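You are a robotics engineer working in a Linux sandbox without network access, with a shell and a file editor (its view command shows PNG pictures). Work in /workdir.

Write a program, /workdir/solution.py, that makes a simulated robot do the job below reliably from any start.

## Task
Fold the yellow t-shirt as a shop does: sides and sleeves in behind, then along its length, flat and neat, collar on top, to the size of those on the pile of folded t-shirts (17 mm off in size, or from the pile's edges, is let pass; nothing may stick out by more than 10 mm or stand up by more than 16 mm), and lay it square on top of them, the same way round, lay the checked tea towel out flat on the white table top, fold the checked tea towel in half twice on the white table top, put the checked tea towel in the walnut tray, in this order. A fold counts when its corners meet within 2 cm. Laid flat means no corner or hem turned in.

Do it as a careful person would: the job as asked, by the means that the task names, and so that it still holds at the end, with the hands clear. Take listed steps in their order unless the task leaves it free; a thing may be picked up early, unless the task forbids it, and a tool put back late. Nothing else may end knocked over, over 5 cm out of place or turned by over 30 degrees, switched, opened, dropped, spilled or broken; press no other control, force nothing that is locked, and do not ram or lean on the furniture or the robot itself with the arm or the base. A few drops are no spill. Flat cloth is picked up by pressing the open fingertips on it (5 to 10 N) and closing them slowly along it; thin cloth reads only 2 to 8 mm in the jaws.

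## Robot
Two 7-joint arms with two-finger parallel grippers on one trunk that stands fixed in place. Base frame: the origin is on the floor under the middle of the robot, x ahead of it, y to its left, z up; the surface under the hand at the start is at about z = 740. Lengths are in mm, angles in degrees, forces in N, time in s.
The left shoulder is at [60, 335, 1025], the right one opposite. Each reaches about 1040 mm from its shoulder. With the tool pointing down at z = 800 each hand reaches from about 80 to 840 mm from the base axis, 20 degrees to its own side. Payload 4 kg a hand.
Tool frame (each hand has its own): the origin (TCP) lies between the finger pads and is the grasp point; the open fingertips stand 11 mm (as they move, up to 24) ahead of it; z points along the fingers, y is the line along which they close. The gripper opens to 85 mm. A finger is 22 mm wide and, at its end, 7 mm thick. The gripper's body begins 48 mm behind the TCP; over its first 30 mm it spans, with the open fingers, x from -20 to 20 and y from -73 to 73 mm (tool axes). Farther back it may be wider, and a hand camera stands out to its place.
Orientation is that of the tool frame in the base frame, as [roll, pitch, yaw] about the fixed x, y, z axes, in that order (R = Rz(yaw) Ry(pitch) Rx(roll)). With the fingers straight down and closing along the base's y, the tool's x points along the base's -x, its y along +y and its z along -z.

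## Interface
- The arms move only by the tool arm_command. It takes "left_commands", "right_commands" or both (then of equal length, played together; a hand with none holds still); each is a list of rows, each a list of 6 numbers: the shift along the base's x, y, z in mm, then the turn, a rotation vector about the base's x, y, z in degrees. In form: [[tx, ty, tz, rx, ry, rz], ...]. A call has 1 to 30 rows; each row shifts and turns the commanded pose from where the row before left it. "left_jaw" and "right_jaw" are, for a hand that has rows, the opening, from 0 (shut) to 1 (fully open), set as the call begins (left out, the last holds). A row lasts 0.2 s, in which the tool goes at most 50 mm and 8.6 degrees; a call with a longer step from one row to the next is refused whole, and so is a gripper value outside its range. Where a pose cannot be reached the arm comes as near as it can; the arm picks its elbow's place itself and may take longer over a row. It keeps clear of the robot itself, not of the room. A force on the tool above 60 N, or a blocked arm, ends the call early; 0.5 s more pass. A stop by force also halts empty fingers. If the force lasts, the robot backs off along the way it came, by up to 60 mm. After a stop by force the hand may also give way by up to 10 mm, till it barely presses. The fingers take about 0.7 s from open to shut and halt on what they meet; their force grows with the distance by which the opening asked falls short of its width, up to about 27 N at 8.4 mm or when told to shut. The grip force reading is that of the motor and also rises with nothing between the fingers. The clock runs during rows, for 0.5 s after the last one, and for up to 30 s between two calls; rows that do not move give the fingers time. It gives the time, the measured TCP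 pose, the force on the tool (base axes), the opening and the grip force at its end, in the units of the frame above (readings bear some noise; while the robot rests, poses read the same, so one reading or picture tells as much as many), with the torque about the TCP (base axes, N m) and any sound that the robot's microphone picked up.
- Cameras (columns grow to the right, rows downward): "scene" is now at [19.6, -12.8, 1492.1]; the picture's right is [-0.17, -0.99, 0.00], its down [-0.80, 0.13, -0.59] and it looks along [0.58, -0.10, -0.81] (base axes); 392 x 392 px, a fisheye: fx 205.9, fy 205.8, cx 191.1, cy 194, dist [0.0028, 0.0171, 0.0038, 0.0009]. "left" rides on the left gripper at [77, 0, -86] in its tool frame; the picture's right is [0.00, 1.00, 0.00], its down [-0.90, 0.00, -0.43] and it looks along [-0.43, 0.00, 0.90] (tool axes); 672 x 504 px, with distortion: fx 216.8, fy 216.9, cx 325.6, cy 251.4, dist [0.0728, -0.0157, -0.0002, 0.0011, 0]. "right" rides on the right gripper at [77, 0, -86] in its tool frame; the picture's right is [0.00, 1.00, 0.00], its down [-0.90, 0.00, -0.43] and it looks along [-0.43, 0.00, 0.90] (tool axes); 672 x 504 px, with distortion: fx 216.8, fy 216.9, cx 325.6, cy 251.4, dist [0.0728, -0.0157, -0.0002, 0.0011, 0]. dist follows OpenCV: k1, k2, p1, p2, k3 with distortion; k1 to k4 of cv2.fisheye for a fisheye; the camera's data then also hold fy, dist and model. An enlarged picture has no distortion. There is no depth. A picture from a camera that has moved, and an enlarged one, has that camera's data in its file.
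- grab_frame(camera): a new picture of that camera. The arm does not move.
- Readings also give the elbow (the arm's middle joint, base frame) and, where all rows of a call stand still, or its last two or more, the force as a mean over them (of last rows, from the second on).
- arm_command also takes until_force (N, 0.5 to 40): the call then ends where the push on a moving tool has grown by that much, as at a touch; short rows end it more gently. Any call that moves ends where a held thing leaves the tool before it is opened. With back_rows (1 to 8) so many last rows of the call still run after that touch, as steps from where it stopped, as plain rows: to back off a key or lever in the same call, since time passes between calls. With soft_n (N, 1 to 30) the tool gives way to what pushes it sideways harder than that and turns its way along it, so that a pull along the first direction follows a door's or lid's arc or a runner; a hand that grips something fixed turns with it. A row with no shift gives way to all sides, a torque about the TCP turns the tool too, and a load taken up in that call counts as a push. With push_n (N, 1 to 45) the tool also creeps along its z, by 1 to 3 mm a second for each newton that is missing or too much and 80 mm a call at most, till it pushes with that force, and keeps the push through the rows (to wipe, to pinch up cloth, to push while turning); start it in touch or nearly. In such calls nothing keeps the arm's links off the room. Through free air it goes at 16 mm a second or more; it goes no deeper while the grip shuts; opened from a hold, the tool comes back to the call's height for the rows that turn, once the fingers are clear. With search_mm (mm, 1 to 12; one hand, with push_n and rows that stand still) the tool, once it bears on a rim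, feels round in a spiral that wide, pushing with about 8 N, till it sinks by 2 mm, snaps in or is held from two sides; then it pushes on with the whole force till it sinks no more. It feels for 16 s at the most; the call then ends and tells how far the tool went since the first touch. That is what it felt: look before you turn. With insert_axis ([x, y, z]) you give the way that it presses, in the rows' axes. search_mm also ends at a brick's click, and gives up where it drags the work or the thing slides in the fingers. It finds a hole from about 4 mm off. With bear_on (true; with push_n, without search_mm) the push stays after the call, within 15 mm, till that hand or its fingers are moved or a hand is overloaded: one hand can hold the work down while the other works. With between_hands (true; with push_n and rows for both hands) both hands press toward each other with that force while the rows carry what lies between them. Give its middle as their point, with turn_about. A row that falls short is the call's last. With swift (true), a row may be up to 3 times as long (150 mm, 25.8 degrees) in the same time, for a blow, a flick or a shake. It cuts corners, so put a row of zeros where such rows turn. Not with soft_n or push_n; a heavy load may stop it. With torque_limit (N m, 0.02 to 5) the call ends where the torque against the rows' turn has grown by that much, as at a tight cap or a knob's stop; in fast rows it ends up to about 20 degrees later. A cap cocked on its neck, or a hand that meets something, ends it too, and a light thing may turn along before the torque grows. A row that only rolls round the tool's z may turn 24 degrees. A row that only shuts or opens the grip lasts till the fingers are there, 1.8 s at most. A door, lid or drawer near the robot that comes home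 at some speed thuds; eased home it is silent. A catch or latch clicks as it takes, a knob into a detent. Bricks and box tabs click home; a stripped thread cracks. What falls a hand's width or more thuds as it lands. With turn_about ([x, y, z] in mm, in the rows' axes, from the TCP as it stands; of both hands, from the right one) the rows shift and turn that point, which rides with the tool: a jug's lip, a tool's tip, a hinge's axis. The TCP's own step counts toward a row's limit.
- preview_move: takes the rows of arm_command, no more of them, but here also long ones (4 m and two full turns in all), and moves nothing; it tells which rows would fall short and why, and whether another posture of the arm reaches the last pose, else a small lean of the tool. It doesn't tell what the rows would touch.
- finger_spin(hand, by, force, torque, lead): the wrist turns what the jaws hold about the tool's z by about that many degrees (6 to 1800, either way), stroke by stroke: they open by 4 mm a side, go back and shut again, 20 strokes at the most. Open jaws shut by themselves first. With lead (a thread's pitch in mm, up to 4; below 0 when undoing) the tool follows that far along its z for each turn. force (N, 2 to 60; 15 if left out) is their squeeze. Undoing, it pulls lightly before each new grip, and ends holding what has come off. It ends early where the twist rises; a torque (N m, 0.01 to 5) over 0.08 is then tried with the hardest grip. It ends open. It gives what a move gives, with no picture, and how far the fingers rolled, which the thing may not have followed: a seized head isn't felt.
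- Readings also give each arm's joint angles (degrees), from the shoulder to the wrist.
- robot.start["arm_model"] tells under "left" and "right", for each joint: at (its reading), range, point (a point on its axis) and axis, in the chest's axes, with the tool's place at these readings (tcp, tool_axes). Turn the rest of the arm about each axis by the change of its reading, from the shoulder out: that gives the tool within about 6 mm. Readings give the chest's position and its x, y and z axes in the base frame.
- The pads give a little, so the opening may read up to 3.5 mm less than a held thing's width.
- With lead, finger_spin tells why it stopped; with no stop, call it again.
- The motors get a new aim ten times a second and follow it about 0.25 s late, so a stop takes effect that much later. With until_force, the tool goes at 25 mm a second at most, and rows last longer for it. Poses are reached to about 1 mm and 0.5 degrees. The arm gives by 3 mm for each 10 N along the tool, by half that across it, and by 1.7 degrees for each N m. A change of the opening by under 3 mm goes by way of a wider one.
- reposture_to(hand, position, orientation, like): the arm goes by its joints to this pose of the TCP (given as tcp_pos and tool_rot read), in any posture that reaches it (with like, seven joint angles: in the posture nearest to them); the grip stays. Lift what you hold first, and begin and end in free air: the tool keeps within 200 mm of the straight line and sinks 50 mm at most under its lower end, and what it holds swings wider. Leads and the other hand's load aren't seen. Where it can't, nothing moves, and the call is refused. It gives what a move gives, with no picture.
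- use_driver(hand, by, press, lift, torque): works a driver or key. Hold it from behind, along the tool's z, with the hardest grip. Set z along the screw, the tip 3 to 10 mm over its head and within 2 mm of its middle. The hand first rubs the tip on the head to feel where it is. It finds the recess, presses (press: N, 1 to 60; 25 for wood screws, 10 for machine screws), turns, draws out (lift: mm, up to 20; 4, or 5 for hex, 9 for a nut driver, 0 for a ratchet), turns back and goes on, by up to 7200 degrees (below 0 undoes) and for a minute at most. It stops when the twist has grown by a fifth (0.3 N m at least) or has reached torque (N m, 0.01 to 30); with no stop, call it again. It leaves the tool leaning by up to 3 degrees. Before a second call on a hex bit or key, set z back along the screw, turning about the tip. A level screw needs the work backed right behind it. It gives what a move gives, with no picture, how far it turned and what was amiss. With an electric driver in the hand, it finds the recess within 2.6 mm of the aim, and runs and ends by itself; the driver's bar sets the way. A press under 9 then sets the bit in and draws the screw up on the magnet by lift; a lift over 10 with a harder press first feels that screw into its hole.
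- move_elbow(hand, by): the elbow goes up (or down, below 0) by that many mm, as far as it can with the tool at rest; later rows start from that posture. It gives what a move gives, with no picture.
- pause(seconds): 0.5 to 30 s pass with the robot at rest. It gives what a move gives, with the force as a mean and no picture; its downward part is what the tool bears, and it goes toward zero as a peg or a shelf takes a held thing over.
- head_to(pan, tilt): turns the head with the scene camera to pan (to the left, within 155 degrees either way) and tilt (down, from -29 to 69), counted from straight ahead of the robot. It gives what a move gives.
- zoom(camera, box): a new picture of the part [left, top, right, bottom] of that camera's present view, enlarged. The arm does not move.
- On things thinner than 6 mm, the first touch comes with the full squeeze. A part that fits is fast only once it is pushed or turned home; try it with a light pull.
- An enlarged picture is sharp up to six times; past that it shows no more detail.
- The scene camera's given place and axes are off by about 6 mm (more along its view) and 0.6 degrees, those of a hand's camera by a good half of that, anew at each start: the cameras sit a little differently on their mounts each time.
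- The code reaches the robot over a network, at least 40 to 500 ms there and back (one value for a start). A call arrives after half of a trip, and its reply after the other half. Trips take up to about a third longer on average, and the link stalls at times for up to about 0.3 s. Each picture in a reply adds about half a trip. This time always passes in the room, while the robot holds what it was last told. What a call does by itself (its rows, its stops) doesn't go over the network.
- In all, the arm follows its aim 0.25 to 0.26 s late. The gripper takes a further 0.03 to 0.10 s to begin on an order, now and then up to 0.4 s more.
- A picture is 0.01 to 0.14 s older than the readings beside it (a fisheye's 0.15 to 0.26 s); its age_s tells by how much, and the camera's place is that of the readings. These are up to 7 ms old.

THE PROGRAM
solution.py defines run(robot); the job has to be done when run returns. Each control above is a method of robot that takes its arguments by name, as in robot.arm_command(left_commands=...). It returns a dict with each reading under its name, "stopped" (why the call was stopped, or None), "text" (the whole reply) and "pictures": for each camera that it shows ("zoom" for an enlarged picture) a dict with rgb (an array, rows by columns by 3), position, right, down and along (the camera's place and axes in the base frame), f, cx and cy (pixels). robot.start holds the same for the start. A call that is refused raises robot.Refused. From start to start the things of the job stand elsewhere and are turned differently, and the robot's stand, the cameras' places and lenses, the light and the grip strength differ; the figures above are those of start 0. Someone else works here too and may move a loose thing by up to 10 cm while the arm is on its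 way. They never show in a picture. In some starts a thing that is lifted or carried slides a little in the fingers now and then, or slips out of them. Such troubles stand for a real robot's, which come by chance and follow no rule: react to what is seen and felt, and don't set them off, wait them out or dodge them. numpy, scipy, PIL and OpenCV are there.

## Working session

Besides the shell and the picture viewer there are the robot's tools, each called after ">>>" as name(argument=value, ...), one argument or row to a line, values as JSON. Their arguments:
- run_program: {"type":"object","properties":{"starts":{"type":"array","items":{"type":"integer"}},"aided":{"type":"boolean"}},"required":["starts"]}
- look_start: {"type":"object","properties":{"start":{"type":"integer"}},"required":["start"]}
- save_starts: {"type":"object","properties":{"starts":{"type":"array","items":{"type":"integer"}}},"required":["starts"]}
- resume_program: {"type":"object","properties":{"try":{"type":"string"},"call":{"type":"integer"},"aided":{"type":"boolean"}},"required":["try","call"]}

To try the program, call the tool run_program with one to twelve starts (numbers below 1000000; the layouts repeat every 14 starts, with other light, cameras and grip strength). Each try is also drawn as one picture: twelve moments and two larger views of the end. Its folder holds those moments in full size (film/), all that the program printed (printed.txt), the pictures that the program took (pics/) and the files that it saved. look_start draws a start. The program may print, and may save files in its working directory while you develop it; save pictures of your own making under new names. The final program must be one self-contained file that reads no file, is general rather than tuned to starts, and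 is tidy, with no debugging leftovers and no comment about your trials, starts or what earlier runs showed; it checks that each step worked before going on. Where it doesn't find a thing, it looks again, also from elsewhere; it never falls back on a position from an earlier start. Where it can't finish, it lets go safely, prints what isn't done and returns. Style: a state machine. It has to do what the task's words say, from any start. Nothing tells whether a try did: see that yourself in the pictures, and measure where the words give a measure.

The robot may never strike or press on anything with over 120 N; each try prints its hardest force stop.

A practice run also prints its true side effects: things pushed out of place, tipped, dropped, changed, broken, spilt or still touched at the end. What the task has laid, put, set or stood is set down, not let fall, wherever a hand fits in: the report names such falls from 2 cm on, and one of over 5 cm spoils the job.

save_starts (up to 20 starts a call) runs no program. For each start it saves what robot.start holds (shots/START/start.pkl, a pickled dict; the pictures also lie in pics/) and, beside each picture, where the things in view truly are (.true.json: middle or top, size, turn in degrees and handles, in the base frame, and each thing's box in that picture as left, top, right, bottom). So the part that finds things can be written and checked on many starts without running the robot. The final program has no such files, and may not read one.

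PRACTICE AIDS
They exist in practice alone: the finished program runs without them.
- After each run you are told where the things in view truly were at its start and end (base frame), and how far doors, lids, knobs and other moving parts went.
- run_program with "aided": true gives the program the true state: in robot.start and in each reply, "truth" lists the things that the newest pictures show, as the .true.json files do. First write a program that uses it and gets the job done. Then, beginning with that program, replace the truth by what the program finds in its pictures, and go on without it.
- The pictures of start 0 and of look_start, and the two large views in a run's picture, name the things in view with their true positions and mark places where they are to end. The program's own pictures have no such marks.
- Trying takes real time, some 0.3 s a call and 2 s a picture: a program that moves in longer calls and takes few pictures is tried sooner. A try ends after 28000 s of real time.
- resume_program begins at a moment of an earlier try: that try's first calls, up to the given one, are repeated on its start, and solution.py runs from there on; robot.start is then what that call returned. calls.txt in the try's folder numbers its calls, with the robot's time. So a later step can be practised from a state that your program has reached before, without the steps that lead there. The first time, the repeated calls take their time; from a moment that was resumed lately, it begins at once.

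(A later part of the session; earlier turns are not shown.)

```bash
cd /workdir && cat src/f_handling.py
```

```text
# ---------------------------------------------------------------- handling cloth, tray and pile

class Bench:
    """The table, what stands on it, and the handling that shirt and towel share."""

    ZONE_HALF_WIDTH = 255.0

    def __init__(self, arms):
        self.arms = arms
        self.eye = Eye(arms)
        self.table = self.tray = self.pile = self.zone = None
        self.pile_height = 40.0
        self.cloth_borders = {}

    # -- looking

    def calibrate(self):
        sightings = []
        for x in (430, 650, 540):
            spots = {hand: np.array([x, 190 * SIDE[hand]]) for hand in HANDS}
            self.arms.move({hand: pose(spot, 120, heading(spot - self.eye.camera()[:2]))
                            for hand, spot in spots.items()}, jaws=dict.fromkeys(HANDS, 0), rest=3)
            sightings += filter(None, map(self.eye.fingertip, HANDS))
            if len(sightings) >= 4:
                return self.eye.calibrate(sightings)
        raise Setback("the head camera does not make out the fingertips")

    def close_view(self, border, margin=45.0, tile=330.0):
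        return self.eye.top_view(border.min(axis=0) - margin, border.max(axis=0) + margin, tile=tile)

    def overview(self):
        """A top view of the whole table; notes where the cloths lie."""
        self.arms.withdraw()
        if self.table is None:
            view = self.eye.top_view((290, -900), (1100, 900), mm=2, tile=650)
            self.table = find_table(view)
        else:
            view = self.eye.top_view(*self.table.corners(70)[[2, 0]], mm=2, tile=700)
        masks = {"shirt": shirt_mask(view, self.table), "towel": towel_mask(view, self.table)}
        self.cloth_borders = {name: view.outline(mask, 12) for name, mask in masks.items()
                              if view.area(mask) > 4e3}
        return view

    def see_tray(self, overview=None):
        rough = find_tray(overview or self.overview(), self.table)
        self.tray = find_tray(self.close_view(rough.corners(), 60, 480), self.table)
        return self.tray

    def see_pile(self, overview=None):
        rough = find_pile(overview or self.overview(), self.table, self.pile_height)
        self.pile = find_pile(self.close_view(rough.corners(), 60, 420), self.table, self.pile_height)
        return self.pile

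    def look(self, name):
        """(top view, mask) of the shirt or the towel, close up."""
        self.arms.withdraw()
        mask_of = shirt_mask if name == "shirt" else towel_mask
        view = self.eye.top_view(*self.zone.corners(70)[[2, 0]] + [[0, -60], [0, 220]], mm=2, tile=1000)
        mask = mask_of(view, self.table)
        if view.area(mask) < 4e3 or mask[:, :8].any() or mask[:, -8:].any():
            view = self.overview()
            mask = mask_of(view, self.table)
        if view.area(mask) >= 4e3:
            view = self.close_view(view.outline(mask), 40)
            mask = mask_of(view, self.table)
        if view.area(mask) < 4e3:
            raise Setback(f"the {name} is not in view")
        self.cloth_borders[name] = view.outline(mask, 12)
        return view, mask

    def choose_zone(self):
        """The strip of table to work on: before the robot, clear of the pile, with room beside it."""
        pile, table = self.pile.corners(12)[:, 1], self.table
        ys = np.arange(-300.0, 301.0, 5.0)
        on_pile = np.minimum(ys - pile.min(), pile.max() - ys) + self.ZONE_HALF_WIDTH
        cramped = abs(ys - table.origin[1]) + 425 - table.size[1] / 2
        y = ys[np.argmin(abs(ys - 30) + 20 * np.maximum(0, on_pile) + 3 * np.maximum(0, cramped))]
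        self.zone = Box((table.origin[0], y), 0, (table.size[0], 2 * self.ZONE_HALF_WIDTH))

    def spot(self, depth, aside=0.0):
        """A point of the working strip, counted from the middle of its near edge."""
        return self.zone.world([depth - self.zone.size[0] / 2, aside])

    # -- the tray

    def tray_clearance(self, places, points):
        """Distance from the nearest of the points to the tray at each of these [x, y, heading]."""
        half = self.tray.size / 2 + 4
        along = ray(places[:, 2])[:, None]
        offsets = points - places[:, None, :2]
        return np.maximum(abs((offsets * along).sum(axis=-1)) - half[0],
                          abs((offsets * left_of(along)).sum(axis=-1)) - half[1]).min(axis=1)

    def tray_room(self, places):
        """Free room round the tray at each of these places."""
        cloths = [border for border in self.cloth_borders.values()
                  if min(thing.beyond(border.mean(axis=0)) for thing in (self.tray, self.pile)) > 0]
        obstacles = np.vstack([resample(self.pile.corners(12), 20), *cloths])
        along = abs(ray(places[:, 2]))
        extent = along * (self.tray.size[0] / 2 + 4) + along[:, ::-1] * (self.tray.size[1] / 2 + 4)
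        to_edges = self.table.size / 2 - abs(places[:, :2] - self.table.origin) - extent
        return np.minimum(self.tray_clearance(places, obstacles), to_edges.min(axis=1))

    def tray_places(self, step=20):
        """Places on the table for the tray, as [x, y, heading]."""
        low, high = self.table.corners(-110)[[2, 0]]
        axes = (np.arange(low[0], high[0], step), np.arange(low[1], high[1], step),
                self.tray.angle + np.arange(-90, 91, 15))
        return np.stack(np.meshgrid(*axes), axis=-1).reshape(-1, 3)

    def tray_route(self, goal):
        """The shortest free way to slide the tray to a place, straight or with one bend."""
        start = np.r_[self.tray.origin, self.tray.angle]
        goal = np.r_[goal[:2], start[2] + wrap(goal[2] - start[2], 180)]
        needed = min(12, *(self.tray_room(np.array([start, goal])) - 3))
        bends = self.tray_places(50)
        bends = np.vstack([(start + goal) / 2, bends[self.tray_room(bends) > needed]])
        lengths = norm(bends - start) + norm(bends - goal)
        for bend in bends[np.argsort(lengths)[:400]]:
            route = np.vstack([np.linspace(start, bend, 13), np.linspace(bend, goal, 13)[1:]])
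            if self.tray_room(route).min() > needed:
                return route[::4]
        return None

    def tray_grips(self, route):
        """(cost, plan) for each way that one hand can hold a rim all along the route."""
        found = []
        for hand, rim, flip, tilt in itertools.product(HANDS, range(4), (90, -90), (0, 15, 30, 42)):
            spots = route[:, :2] + (self.tray.size[rim % 2] / 2) * ray(route[:, 2] + 90 * rim)
            yaws = route[:, 2] + 90 * rim + flip
            rolls = yaws - heading(spots - SHOULDER[hand][:2])
            unwind = wrap(rolls.mean()) - rolls.mean()
            track = np.array([pose(spot, TRAY_HEIGHT - 13 - tilt / 10, yaw + unwind, tilt * ray(yaw))
                              for spot, yaw in zip(spots, yaws)])
            roll = abs(rolls + unwind).max()
            if roll < 150 and all(self.arms.posture(hand, p, p[4:])[2] for p in track):
                found.append((tilt + 0.1 * roll + 8 * (rim % 2 == 0), {hand: track}))
        return sorted(found, key=lambda grip: grip[0])

    def slide_tray(self, goals):
        """Take the tray by its rim and slide it toward the first of the goals that one grip can serve."""
        arms = self.arms
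        routes = [route for route in map(self.tray_route, goals) if route is not None]
        for stops, route in itertools.product((7, 5, 3), routes):
            for _, plan in self.tray_grips(route[:stops])[:3]:
                (hand, track), = plan.items()
                if not arms.can_follow(plan):
                    continue
                arms.move({hand: raised(track[0], 110)}, {hand: raised(track[0], 26)}, jaws={hand: 26})
                if arms.move({hand: track[0], "step": 5}, until_force=5)["stopped"]:
                    raise Setback("the fingers do not fit over the tray's rim")
                arms.move(jaws={hand: 0}, rest=1)
                arms.check_hold([hand])
                arms.move(*as_path({hand: raised(track, 2)}, step=35), {hand: track[-1]})
                arms.move(jaws={hand: 20}, rest=1)
                arms.move({hand: raised(track[-1], 90)})
                return
        raise Setback("no way to move the tray")

    # -- the pile

    def push_pile(self, goal):
        """Slide the pile lengthwise with the edges of two upright fingers, steering it as far as it lets."""
        arms, pile = self.arms, self.pile
        along, aside = pile.local(goal.origin)
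        turn = np.clip(wrap(goal.angle - pile.angle), -abs(along) / 5, abs(along) / 5)
        arc = along * np.tan(np.radians(turn / 2))
        frames = steered(pile, pile.moved(along, arc + np.clip(aside - arc, -along ** 2 / 1300, along ** 2 / 1300), turn))

        def at(frame, gap):
            behind = frame.world([-np.sign(along) * (pile.size[0] / 2 + 12 + gap), 0])
            return pose(behind, 5 - finger_retreat(FULL_OPENING), frame.angle)

        plan = arms.choose([[at(pile, 25)] + [at(frame, 0) for frame in frames] + [at(frames[-1], 25)]], 0)
        (hand, track), = plan.items()
        arms.hover({hand: track[0]}, FULL_OPENING, 130)
        arms.move({hand: raised(track[0], 60)})
        if arms.move({hand: track[0], "step": 5}, until_force=6)["stopped"] and arms.at[hand][2] > track[0][2] + 12:
            raise Setback("the fingers do not get down behind the pile")
        arms.move(*as_path(plan, 1, 2, step=12), *as_path(plan, 2, -1, step=20))
        arms.move({hand: track[-1]})

    # -- cloth

    def take(self, plan, opening):
        """Pinch the cloth at the first poses of a plan."""
        poses = as_path(plan)[0]
        self.arms.hover(poses, opening, 130)
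        self.arms.pinch(poses, opening)

    def shift_heap(self, start, goal):
        """Take a heap of cloth by its middle and slide it aside."""
        arms = self.arms
        plan = arms.choose([[pose(start, 6, 0), pose(start, 20, 0), pose(goal, 20, 0), pose(goal, 12, 0)]], 90)
        (hand, track), = plan.items()
        arms.move({hand: raised(track[0], 140)}, {hand: raised(track[0], 30)}, {hand: track[0], "step": 15},
                  jaws={hand: 75})
        arms.move(jaws={hand: 0}, rest=1)
        if not arms.holds(hand):
            self.take({hand: raised(track, -4)}, 50)
        arms.move(*as_path(plan, 1))
        arms.let_go([hand], 70)

    def draw(self, start, goal, lift=25.0):
        """Pinch a point of a cloth and draw it along the table."""
        yaw = heading(goal - start)
        track = [pose(start, 2, yaw), pose(start + 0.25 * (goal - start), lift, yaw),
                 pose(start + 0.8 * (goal - start), lift, yaw), pose(goal, 5, yaw)]
        plan = self.arms.choose([track], 90)
        self.take(plan, 40)
        self.arms.move(*as_path(plan, 1))
        self.arms.let_go(plan, away=dict.fromkeys(plan, 15 * unit(goal - start)))

    def trail_out(self, grip, length, floor=0.0, depth=230.0):
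        """Hang a cloth from one (point, yaw) grip and lay it out long across the working strip."""
        arms = self.arms
        plan = arms.choose([[pose(grip[0], floor + 2, grip[1])]], 60)
        (hand, track), = plan.items()
        self.take(plan, 42)
        yaw = np.clip(track[0][3], -60, 60)

        def at(aside, height, **extra):
            return {hand: pose(self.spot(depth, 25 + SIDE[hand] * aside), height, yaw), **extra}

        arms.move({hand: raised(track[0], 200)}, at(0, length + 70), at(-240, length + 40), rest=4)
        arms.move(at(-160, length - 50, step=35), at(190, 65), at(260, 20, step=30))
        arms.let_go([hand], 45, {hand: np.array([0, 20 * SIDE[hand]])})

    def lift_off(self, cloth, thing, height):
        """Take a cloth well away from the edges of the thing that it lies on, and lay it out beyond that."""
        inner = cloth.view.points[~cloth.view.grown(~cloth.mask, 16)]
        inner = np.vstack([cloth.centre, inner])
        point = inner[abs(thing.beyond(inner)).argmax()]
        depth = thing.corners()[:, 0].max() - self.spot(0)[0] + 110
        self.trail_out((point, 0), 440, height * (thing.beyond(point) < 40), min(depth, 455))

    def lift_and_lay(self, grips, hang, *, outward=None, turn_over=False, opening=40.0, middle=275.0, release=4.0,
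                     slack=40.0, wipe=False):
        """Hang a cloth from two (point, yaw) grips, stretch it and lay it down trailing.

        hang(span) is how far it hangs. It is laid the way that outward, from the cloth to the held edge,
        then points, which keeps its top side up; with turn_over the other way; else away from the robot.
        With wipe, what is laid away from the robot is drawn up over the table's edge, which opens a hem
        that is turned under. Returns where the hands let go.
        """
        arms = self.arms
        plan = self.choose_lift(grips, slack, outward if wipe else None)
        self.take(plan, opening)
        yaws = {hand: plan[hand][1][3] for hand in HANDS}
        turn = yaws["left"] - plan["left"][0][3]
        away = outward is None or (ray(heading(outward) + turn)[0] > 0) != turn_over
        span = norm(plan["left"][1][:2] - plan["right"][1][:2])

        def pair(depth, height, width, **extra):
            return {**{hand: pose(self.spot(depth, SIDE[hand] * width / 2), height, yaws[hand],
                                  (0, -SIDE[hand] * lean_apart(width))) for hand in HANDS}, **extra}

        depth, high = (200 if away else 400), hang(span) + 50
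        arms.move({hand: raised(arms.at[hand], 150) for hand in HANDS}, pair(depth, high, span))
        arms.check_hold(HANDS)
        arms.move(pair(depth, high, min(540, span + 300), step=6), until_force=2.8)
        span = norm(arms.at["left"][:2] - arms.at["right"][:2]) - 6
        self.hung(span)
        length = hang(span)
        sense = 1 if away else -1
        end = middle + sense * length / 2
        if wipe and away:
            arms.move(pair(-55, length + 30, span), rest=1)
            begin = [pair(-55, 85, span), pair(70, 65, span, step=36)]
        else:
            arms.move(pair(end - sense * (length + 90), length + 30, span), rest=3)
            begin = [pair(end - sense * (length - 20), length - 45, span, step=36)]
        arms.move(*begin, pair(end - sense * 70, release + 40, span), pair(end, release, span, step=25))
        arms.check_hold(HANDS)
        ends = np.array([arms.at[hand][:2] for hand in HANDS])
        arms.let_go(HANDS, 28 + 0.7 * release, {hand: np.array([10 * sense, 8 * SIDE[hand]]) for hand in HANDS})
        return ends

    def touch(self, tracks, slack):
        """Set the shut fingertips on the first poses of two tracks; gives the plan."""
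        plan = self.arms.choose(tracks, slack)
        self.arms.move(*({hand: raised(track[0], by) for hand, track in plan.items()} for by in (90, 14, 0)),
                       jaws=dict.fromkeys(HANDS, 0))
        return plan

    def stroke_out(self, starts, ways, press=2.0):
        """Stroke a cloth outward from two points, each hand in turn holding it down for the other."""
        arms = self.arms
        plan = self.touch(strokes(starts, ways), 30)
        for hand, other in (HANDS, HANDS[::-1]):
            start, end = plan[hand]
            arms.slide({hand: plan[hand], other: plan[other][[0, 0]]}, press)
            if hand == HANDS[0]:
                arms.move({hand: raised(end, 28)}, {hand: raised(start, 28)}, {hand: start, "step": 15})
        arms.move({hand: raised(arms.at[hand], 90) for hand in HANDS})

    def tug(self, tracks, press=2.0):
        """Press on two points of a cloth and draw them along the table."""
        arms = self.arms
        arms.slide(self.touch(tracks, 60), press)
        arms.move({hand: raised(arms.at[hand], 90) for hand in HANDS})

    def pat(self, points, yaw, height):
        """Press a folded cloth down to a height at some points."""
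        plan = self.arms.choose([[pose(point, height + above, yaw) for point in points for above in (33, 0, 0, 33)]], 0)
        self.arms.hover(as_path(plan)[0], 30, 60)
        self.arms.move(*as_path(plan, step=20))

    def hung(self, span):
        pass

    def choose_lift(self, grips, slack, lead):
        """Plan from two pinches to where the hands are side by side; lead had better point ahead then."""
        span = max(140, norm(grips[0][0] - grips[1][0]) - 15)
        found = []
        for ordered in (grips, grips[::-1]):
            turn = wrap(90 - heading(ordered[0][0] - ordered[1][0]))
            tracks = [[pose(point, 2, yaw), pose(self.spot(300, SIDE[hand] * span / 2), 200, yaw + turn,
                                                 (0, -SIDE[hand] * lean_apart(span)))]
                      for hand, (point, yaw) in zip(HANDS, ordered)]
            awkward = 0.4 * abs(turn) + (0 if lead is None or ray(heading(lead) + turn)[0] > 0 else 60)
            if abs(turn) < 125:
                found += [(cost + awkward, plan) for cost, plan in self.arms.plans(tracks, slack, [HANDS])]
        return self.arms.first_workable(found)

    def carry(self, ways, span, *, twist=90.0, opening=36.0, stretch=0.0, settle=3):
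        """Pinch the cloth at two points and lead both hands, side by side, through the ways.

        A way is (frame, along, height, lean): the hands' middle lies that far along the frame's heading.
        They rest after the first few ways, let go at the last but one and leave by the last.
        """
        arms = self.arms
        yaws = np.unwrap([frame.angle for frame, *_ in ways], period=360) + twist
        tracks = [[pose(frame.world([along, sign * (span + stretch * (i > 0)) / 2]), height, yaws[i],
                        [lean, -sign * lean_apart(span)] @ frame.axes)
                   for i, (frame, along, height, lean) in enumerate(ways)] for sign in (1, -1)]
        plan = arms.choose(tracks, 10)
        self.take(plan, opening)
        arms.move(*as_path(plan, 1, settle, step=40), rest=2)
        arms.sync()
        arms.check_hold(HANDS)
        self.held()
        arms.move(*as_path(plan, settle, -1, step=30))
        arms.check_hold(HANDS)
        out = {hand: track[-1] - track[-2] for hand, track in plan.items()}
        arms.let_go(HANDS, away={hand: out[hand][:2] for hand in HANDS}, rise=out["left"][2])

    def held(self):
        pass

    def fold_under(self, crease, span, goal, hang, *, release=7.0, tilt=28.0, wipe=False, **options):
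        """Lift a cloth by a crease till it hangs, and lay it down with the crease leading.

        What lay ahead of the crease, a frame, ends underneath; the crease ends at the goal.
        With wipe it is drawn up over the table's edge, so that no hem lands on its end.
        """
        aloft = crease.moved(-0.3 * hang)
        start = Frame((self.spot(-55)[0], goal.origin[1]), 0) if wipe else goal.moved(-hang - 30)
        ways = [(crease, 0, 2, 0)] + [(aloft.toward(start, part), 0, hang + 25, 0) for part in (0, 1 / 3, 2 / 3, 1)]
        landing = [(start, 0, 75, 0), (start, 110, 58, 0)] if wipe else [(goal, 25 - hang, hang - 35, 0)]
        self.carry(ways + landing + laying(goal, release, tilt), span, settle=len(ways), **options)

    def lead_by_sides(self, starts, ends, ways, rise):
        """Take an end that overhangs the table's edge from both sides, and lead it to the ends (left, right).

        A way is (part of the distance, shift ahead, height, roll, tilt).
        """
        arms = self.arms

        def at(part, shift, height, roll=0, tilt=45, **extra):
            points = starts + part * (ends - starts) + [shift, 0]
            return {**{hand: pose(point, height, SIDE[hand] * roll, [5 * (1 - part), -SIDE[hand] * tilt])
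                       for hand, point in zip(HANDS, points)}, **extra}

        arms.move(at(0, 0, 110), at(0, 0, 20), jaws=dict.fromkeys(HANDS, 72), rest=1)
        arms.sync()
        if arms.move(at(0, 0, -15, step=5), until_force=6)["stopped"] and arms.at["left"][2] > -6:
            raise Setback("the fingers do not get past the table's edge")
        arms.move(at(0, 0, -15), at(0, 0, -15), at(0, 0, -4), jaws=dict.fromkeys(HANDS, 38))
        arms.move(jaws=dict.fromkeys(HANDS, 0), rest=1)
        aside = {hand: np.array([0, 35 * SIDE[hand]]) for hand in HANDS}
        if min(map(arms.width, HANDS)) < TWO_LAYERS:
            arms.let_go(HANDS, 18, aside, 0)
            raise Setback("a layer is missing from the fingers")
        for stretch in ways:
            arms.check_hold(HANDS)
            self.held()
            arms.move(*(at(*way, step=25) for way in stretch))
        arms.check_hold(HANDS)
        arms.let_go(HANDS, 18, aside, rise)

    def fold_over(self, starts, ends):
        """Turn an overhanging end over."""
        arc = [(0.04, 0, 18, 15, 53), (0.2, 0, 58, 50, 68), (0.5, 0, 118, 90, 75), (0.8, 0, 78, 125, 70),
               (0.95, 0, 32, 160, 55), (1, 0, 8, 180, 45)]
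        self.lead_by_sides(starts, ends, [arc], 12)

    def lift_over_rim(self, starts, ends):
        """Hang a folded cloth from its overhanging end and draw it into the tray over the far rim."""
        up = [(0, 10, 18, 15, 53), (0, 50, 80, 50, 66), (0, 115, 170, 80, 73), (1, 205, 170, 80, 73)]
        down = [(1, 205, 122, 80, 73), (1, 150, 120, 70, 71), (1, 108, 100, 50, 64), (1, 72, 62, 25, 52),
                (1, 50, 34, 5, 42), (1, 0, TRAY_FLOOR + 8, 3, 38)]
        self.lead_by_sides(starts, ends, [up, down], 35)

    def set_down(self):
        """Lower what the hands hold onto the table, let go and clear them."""
        arms = self.arms
        arms.sync()
        shut = [hand for hand in HANDS if arms.jaws[hand] == 0]
        high = [hand for hand in shut if arms.holds(hand) and arms.at[hand][2] > 30]
        if high and self.zone:
            with contextlib.suppress(Setback):
                arms.withdraw([hand for hand in HANDS if not arms.holds(hand)])
                middle = np.mean([arms.at[hand][:2] for hand in high], axis=0)
                shift = self.spot(320, 120) - middle
                over = {hand: np.r_[arms.at[hand][:2] + shift, 330, arms.at[hand][3], 0, 0] for hand in high}
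                low = {hand: p + pose((-110, 0), 65 - p[2], 0) for hand, p in over.items()}
                arms.move(over, low)
                arms.move({hand: raised(p, -55) for hand, p in low.items()}, until_force=4)
        with contextlib.suppress(Setback):
            if shut:
                arms.move(jaws=dict.fromkeys(shut, 28), rest=2)
            arms.move({hand: raised(arms.at[hand], 100) for hand in HANDS})
        for hand in sorted(HANDS, key=lambda hand: -SIDE[hand] * arms.at[hand][1]):
            with contextlib.suppress(Setback):
                arms.withdraw([hand])
                continue
            with contextlib.suppress(Setback):
                arms.reset_posture(hand)


def lean_apart(span):
    """How far two hands lean apart to have room side by side."""
    return np.interp(span, [140, 260], [15, 0])


def strokes(starts, ways, height=3.0):
    """Tracks for fingertips that slide broadside from two points."""
    return [[pose(point, height, heading(way) + 90) for point in (start, start + way)]
            for start, way in zip(starts, np.broadcast_to(ways, (2, 2)))]


def laying(goal, release, tilt):
    """The last ways of a carry: tow the held edge to the goal, fingers trailing, and leave ahead."""
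    return [(goal, -90, release + 43, -tilt / 2), (goal, -33, release + 20, -tilt), (goal, 0, release, -tilt),
            (goal, 8 + 0.4 * tilt, release + 22, -tilt)]


def between(points, heading_near):
    """(frame, span) of a line through two points, headed square to it and nearest to the given way."""
    across = heading(points[1] - points[0]) + 90
    return Frame(np.mean(points, axis=0), heading_near + wrap(across - heading_near, 180)), norm(points[1] - points[0])
```

```bash
cd /workdir && head -330 src/g_job.py
```

```text
# ---------------------------------------------------------------- the job

class Job:
    """The state machine. A state is a method that looks, acts and names the next state."""

    # state: (how often it may be entered, what follows a setback, what follows if it is out of reach)
    STATES = {
        "survey": (3, "survey", "survey"),
        "park_tray": (16, "park_tray", "park_tray"),
        "spread_shirt": (40, "spread_shirt", "spread_shirt"),
        "lift_shirt": (24, "spread_shirt", "shake_out_shirt"),
        "shake_out_shirt": (8, "spread_shirt", "spread_shirt"),
        "fold_first_side": (8, "spread_shirt", "lift_shirt"),
        "fold_second_side": (8, "fold_second_side", "shake_out_shirt"),
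        "fetch_pile": (12, "fetch_pile", "clear_pile"),
        "fold_onto_pile": (6, "fetch_pile", "clear_pile"),
        "check_shirt": (6, "clear_pile", "clear_pile"),
        "clear_pile": (10, "clear_pile", "clear_pile"),
        "return_pile": (20, "return_pile", "return_pile"),
        "spread_towel": (90, "spread_towel", "spread_towel"),
        "lift_towel": (40, "spread_towel", "spread_towel"),
        "smooth_towel": (30, "spread_towel", "spread_towel"),
        "square_towel": (30, "spread_towel", "spread_towel"),
        "halve_towel": (10, "spread_towel", "lift_towel"),
        "check_fold": (40, "check_fold", "clear_tray"),
        "edge_towel": (50, "check_fold", "clear_tray"),
        "quarter_towel": (12, "check_fold", "clear_tray"),
        "fetch_tray": (20, "fetch_tray", "fetch_tray"),
        "load_tray": (8, "check_fold", "clear_tray"),
        "check_towel": (8, "clear_tray", "clear_tray"),
        "clear_tray": (12, "clear_tray", "park_tray"),
        "return_tray": (8, "return_tray", "return_tray"),
    }
    PATIENCE = 2100.0
    STEPS = ("fold the t-shirt and lay it on the pile", "put the pile back in its place",
             "lay the tea towel out flat", "fold the tea towel in half twice", "put the tea towel in the tray",
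             "put the tray back in its place")
    STRIP_LENGTH, STRIP_WIDTHS, HEM_GAP = 446.0, np.array([178.0, 174.0]), 14.0
    COLLAR_HALF, TOW_HEIGHT = 230.0, 78.0
    EDGE_GRIP = 19.0

    def __init__(self, robot):
        self.arms = Arms(robot)
        self.bench = Bench(self.arms)
        self.visits = Counter()
        self.done = dict.fromkeys(self.STEPS, False)
        self.pile_home = self.tray_home = self.dock = None
        self.shirt = self.shirt_frame = self.packet_offset = None
        self.towel = None
        self.quartered = self.given_up = False
        self.last_held = np.empty((0, 2))
        self.best_area = 0.0
        self.tries = Counter()

    def run(self, state="survey"):
        while state != "finished":
            limit, after_setback, if_out_of_reach = self.STATES[state]
            self.visits[state] += 1
            out_of_time = state.startswith("lift") and self.arms.reading["time_s"] > self.PATIENCE
            if self.visits[state] > limit or out_of_time:
                state = self.give_up(state)
                continue
            try:
                state = getattr(self, state)()
            except Setback as setback:
                print(f"{state}: {setback}")
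                self.bench.set_down()
                state = if_out_of_reach if isinstance(setback, OutOfReach) else after_setback
        left = [step for step, done in self.done.items() if not done]
        print("Not done: " + "; ".join(left) if left else "The job is done.")

    def give_up(self, state):
        """Leave the rest undone, but put the pile and the tray back."""
        print(f"Giving up in {state}.")
        self.given_up = True
        if state in ("survey", "return_tray"):
            return "finished"
        return "return_tray" if state == "return_pile" else "return_pile"

    def may_try(self, what, times):
        self.tries[what] += 1
        return self.tries[what] <= times

    def mark(self, step, done=True):
        self.done[self.STEPS[step]] = done

    # -- making room

    def survey(self):
        bench = self.bench
        for hand in HANDS:
            self.arms.reset_posture(hand)
        bench.calibrate()
        view = bench.overview()
        self.tray_home = bench.see_tray(view)
        bench.pile_height = self.arms.feel_height(find_pile(view, bench.table, bench.pile_height).origin, 85) + 2
        self.arms.withdraw()
        self.pile_home = bench.see_pile(view)
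        bench.choose_zone()
        self.dock = self.choose_dock()
        return "park_tray"

    def choose_dock(self):
        """Where the pile is to stand for both hands to reach it, with room for the shirt before its collar."""
        pile, table = self.bench.pile, self.bench.table
        near, left = table.origin + table.size / [-2, 2]
        ahead = pile.size[0] / 2 + self.HEM_GAP + self.STRIP_LENGTH
        y = min(-170, left - 20 - ahead)
        way = y - pile.origin[1]
        leans = np.arange(-4.0, 13.0)
        arc = pile.origin[0] - way * np.tan(np.radians(wrap(pile.angle - 90) + leans) / 2)
        xs = arc + np.clip(near + 128 - arc, -way ** 2 / 2000, way ** 2 / 2000)
        best = np.argmin(abs(xs - ahead * np.sin(np.radians(leans)) - near - 130) + 3 * abs(leans))
        return Frame((xs[best], y), 90 + leans[best])

    def park_tray(self):
        """Slide the tray out of the room that the cloths and the pile need."""
        bench = self.bench
        tray = bench.see_tray()
        beside_dock = self.dock.moved(350, -90)
        areas = [bench.zone, Box(beside_dock.origin, beside_dock.angle, (480, 400))]
        areas += [Box(frame.origin, frame.angle, bench.pile.size + [90, 40])
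                  for frame in steered(self.pile_home, self.dock, 4)]
        needed = np.vstack([resample(area.corners(-inset), 40) for area in areas
                            for inset in np.arange(0, area.size.min() / 2, 90)])
        if bench.tray_clearance(np.r_[tray.origin, tray.angle][None], needed)[0] > -12 or not self.may_try("park", 4):
            del self.tries["park"]
            return "spread_towel" if self.packet_offset else "spread_shirt"
        places = bench.tray_places()
        places = places[bench.tray_room(places) > 10]
        cost = (norm(places - np.r_[tray.origin, tray.angle]) + 4 * np.maximum(0, 35 - bench.tray_room(places))
                + 25 * np.maximum(0, 5 - bench.tray_clearance(places, needed)))
        bench.slide_tray(places[np.argsort(cost)[:60:6]])
        return "park_tray"

    def clear_towel_away(self, far):
        """Slide the heaped towel beside the working strip, and with far into the table's far corner."""
        bench = self.bench
        if "towel" not in bench.cloth_borders:
            return False
        heap = bounding_box(bench.cloth_borders["towel"], 0)
        middle = heap.origin - [12, 0]
        edge = bench.table.corners(-15)[0] - heap.size / 2
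        goal = np.minimum(bench.spot(570, 235 + heap.size[1] / 2), edge)
        goal = np.array([goal[0] if far else middle[0], max(goal[1], min(middle[1], edge[1]))])
        if norm(goal - middle) < (90 if far else 35):
            return False
        bench.shift_heap(middle, goal)
        bench.overview()
        return True

    # -- the shirt

    def see_shirt(self, floor=0.0, thickness=5.0):
        self.shirt = Shirt(*self.bench.look("shirt"), floor, thickness)
        return self.shirt

    def spread_shirt(self):
        """See whether the shirt lies flat and face up."""
        if self.visits["spread_shirt"] == 1:
            self.clear_towel_away(far=False)
        shirt = self.see_shirt()
        if shirt.area > 1.15e5 and shirt.print_shows:
            self.shirt_frame = whole = shirt.fit(*PATTERN)
            if (shirt.match(whole, "chest") > 0.5 and shirt.match(whole, "hem", "waist") > 0.25
                    and shirt.match(whole, "shoulder", "collar") > 0.1):
                del self.tries["shirt lift"]
                return "fold_first_side"
        return "lift_shirt" if self.may_try("shirt lift", 7) else "shake_out_shirt"

    def lift_shirt(self):
        """Lift the shirt by its shoulders if they show, else by its tips, and lay it down trailing."""
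        shirt = self.shirt
        top = shirt.fit("collar", "shoulder", "chest") if shirt.area > 6e4 else None
        if top and shirt.match(top, "collar") + shirt.match(top, "shoulder") > 1.0:
            outward = top.axes[0]
            grips = [(shirt.closest(top.world([396, 130 * sign])) - 16 * outward, top.angle) for sign in (1, -1)]
            with contextlib.suppress(OutOfReach):
                self.bench.lift_and_lay(grips, lambda span: 385, outward=outward, turn_over=not shirt.print_shows,
                                        opening=34)
                return "spread_shirt"
        self.lift_by_tips(Cloth(shirt.view, shirt.view.opened(shirt.mask, 9)))
        return "spread_shirt"

    def lift_by_tips(self, heap):
        """Lift a cloth by its near left and near right tips; draw them apart first if they lie to one side."""
        bench = self.bench
        grips = [heap.tip_grip(heap.extreme(ray(way)), 18) for way in (140, -112)]
        for hand, (point, _) in zip(HANDS, grips):
            if SIDE[hand] * bench.zone.local(point)[1] < 20:
                return bench.draw(point, bench.spot(350, 100 * SIDE[hand]))
        try:
            bench.lift_and_lay(grips, lambda span: 390, opening=44, middle=280)
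        except OutOfReach:
            bench.draw(grips[1][0], bench.spot(300, -170))

    def shake_out_shirt(self):
        """Hang the shirt from one end, so that all its folds fall open."""
        shirt = self.see_shirt()
        way = self.shirt_frame.axes[0] if self.shirt_frame else ray(90)
        del self.tries["shirt lift"]
        self.bench.trail_out(shirt.tip_grip(shirt.extreme(way), 20), 460)
        return "spread_shirt"

    def side_crease(self, frame, asides):
        """The two points, at hem and shoulder, by which a side is folded under."""
        return np.array([frame.world([self.shirt.crossing(frame, asides[0])[0] + 17, asides[0]]),
                         frame.world([self.shirt.crossing(frame, asides[1])[1] - 19, asides[1]])])

    def fold_first_side(self):
        """Hang the shirt from one side's crease and lay it down in line with the pile's dock."""
        frame = self.shirt_frame
        neck = self.shirt.refine(frame, np.vstack([pattern_edge("collar"), pattern_edge("shoulder")])).world([410, 0])
        frame = Frame(frame.origin, heading(neck - frame.origin))
        if self.clear_towel_away(far=True):
            self.clear_towel_away(far=True)
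        points = self.side_crease(frame, self.STRIP_WIDTHS / 2 + 3)
        self.shirt_frame = self.dock.moved(self.bench.pile.size[0] / 2 + self.HEM_GAP + 5)
        crease, span = between(points, frame.angle + 90)
        goal, _ = between(self.shirt_frame.world(frame.local(points)), self.shirt_frame.angle + 90)
        self.bench.fold_under(crease, span, goal.moved(-12), 310, stretch=4)
        return "fold_second_side"

    def fold_second_side(self):
        """Lift the other crease till side and sleeve hang, and lay it down again with them behind."""
        shirt, frame = self.see_shirt(), self.shirt_frame
        edge, stray = shirt.side(frame, 1)
        size = bounding_box(shirt.border, frame.angle).size
        self.note("first side", np.polyval(edge, [15, 400]), stray, size, shirt.area)
        if size[1] < self.STRIP_WIDTHS[1] + 25:
            return "fetch_pile"
        if self.fault(not shirt.print_shows or stray > 14 or abs(size[0] - self.STRIP_LENGTH) > 35
                      or abs(np.polyval(edge, [15, 400]) - self.STRIP_WIDTHS / 2).max() > 25, "first side fold"):
            return "shake_out_shirt"
        points = self.side_crease(frame, np.polyval(edge, [15, 400]) - self.STRIP_WIDTHS - 3)
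        crease, span = between(points, frame.angle - 90)
        lift = [(crease, along, height, 0) for along, height in ((0, 2), (-60, 110), (-165, 172), (-150, 135))]
        self.bench.carry(lift + laying(crease.moved(-12), 7, 28), span, stretch=4)
        return "fetch_pile"

    def fetch_pile(self):
        """Check the strip that the shirt now is, and push the pile up to its hem."""
        bench = self.bench
        shirt = self.see_shirt(thickness=10)
        strip = shirt.folded_box(self.shirt_frame)
        (left, left_stray), (right, right_stray) = (shirt.side(strip, sign) for sign in (1, -1))
        widths = np.polyval(left - right, [-200, 180])
        self.note("strip", strip.origin, strip.angle, strip.size, widths, left_stray, right_stray)
        if self.fault(not shirt.print_shows or abs(strip.size[0] - self.STRIP_LENGTH) > 30
                      or max(left_stray, right_stray) > 14 or abs(widths - self.STRIP_WIDTHS).max() > 24, "strip"):
            return "clear_pile"
        self.shirt_frame = strip
        pile = bench.see_pile()
        goal = strip.moved(-strip.size[0] / 2 - self.HEM_GAP - pile.size[0] / 2)
        if pile.local(goal.origin)[0] > 25:
            bench.push_pile(goal)
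            pile = bench.see_pile()
        self.note("pile", goal.local(pile.origin), pile.angle - goal.angle)
        return "fetch_pile" if pile.local(goal.origin)[0] > 40 else "fold_onto_pile"

    def fold_onto_pile(self):
        """Tow the strip by its middle, low over its own hem half, which rolls under, and onto the pile."""
        strip, pile, floor = self.shirt_frame, self.bench.pile, self.bench.pile_height
        crease = strip.moved(strip.size[0] / 2 - self.COLLAR_HALF, turn=180)
        sides = self.shirt.crossing(crease.moved(0, turn=90), 0)
        crease = crease.moved(0, np.mean(sides))
        goal = pile.moved(12 - pile.size[0] / 2, turn=180)
        high = self.TOW_HEIGHT
        tow = [(crease.toward(goal, part), 0, height, 0) for part, height in
               ((0, 2), (0.06, 0.65 * high), (0.22, high), (0.5, high + 10), (0.66, floor + 20 + 0.55 * high))]
        self.bench.carry(tow + laying(goal, floor + 11, 20), np.ptp(sides) - 42, opening=44, settle=4)
        self.arms.withdraw()
        with contextlib.suppress(OutOfReach):
            self.bench.pat(pile.world([[-88, 60], [-88, -60]]), pile.angle, floor + 12)
        return "check_shirt"

    def check_shirt(self):
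        """Measure the folded shirt against the pile under it."""
        bench, pile = self.bench, self.bench.pile
        shirt = self.see_shirt(bench.pile_height, 22)
        view, box, local = shirt.view, shirt.folded_box(pile), pile.local(shirt.border)
        half = pile.size / 2 + [6, 4]
        (left, left_stray), (right, right_stray) = (shirt.side(pile, sign) for sign in (1, -1))
        ends = np.array([local[:, 0].max(), -local[:, 0].min()]) - half[0]
        sides = np.array([np.polyval(left, [-90, 80]), -np.polyval(right, [-90, 80])]) - half[1]
        off = max(abs(ends).max(), abs(sides).max(), abs(ends.sum()), abs(sides.sum(axis=0)).max())
        bare = view.area(view.opened(pile_colours(view, bench.table), 4) & (pile.beyond(view.points) > 38))
        self.note("packet", ends, sides, left_stray, right_stray, bare)
        if self.fault(not shirt.print_shows or off > 18 or max(left_stray, right_stray) > 10 or bare > 1500,
                      "folded shirt"):
            return "clear_pile"
        self.mark(0)
        self.packet_offset = (*box.local(pile.origin), pile.angle - box.angle)
        return "return_pile"

    def clear_pile(self):
        """Get a shirt that is to be folded anew off the pile."""
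        bench, shirt = self.bench, self.see_shirt()
        if bench.pile.beyond(np.vstack([shirt.border, shirt.centre])).min() > 0:
            return "return_pile"
        bench.lift_off(shirt, bench.pile, bench.pile_height + 15)
        return "clear_pile"

    def return_pile(self):
        bench = self.bench
        if self.packet_offset:
            under = self.see_shirt(bench.pile_height, 22).folded_box(bench.pile).moved(*self.packet_offset)
            bench.pile = Box(under.origin, under.angle, bench.pile.size)
        else:
            bench.see_pile()
        miss = bench.pile.local(self.pile_home.origin)
        self.note("pile from home", miss, bench.pile.angle - self.pile_home.angle)
        if abs(miss[0]) > 15 and self.may_try("push", 4):
            bench.push_pile(self.pile_home)
            bench.pile = self.pile_home
            return "return_pile"
        del self.tries["push"]
        self.mark(1, norm(miss) < 40)
        if self.given_up:
            return "return_tray"
        return "spread_towel" if self.packet_offset else "shake_out_shirt"

    # -- the towel

    def see_towel(self, thickness=2.0):
        self.towel = Towel(*self.bench.look("towel"), self.bench.table, thickness)
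        return self.towel

    def lies_open(self, least_area, shortfall, corner_loss):
        towel = self.towel
```

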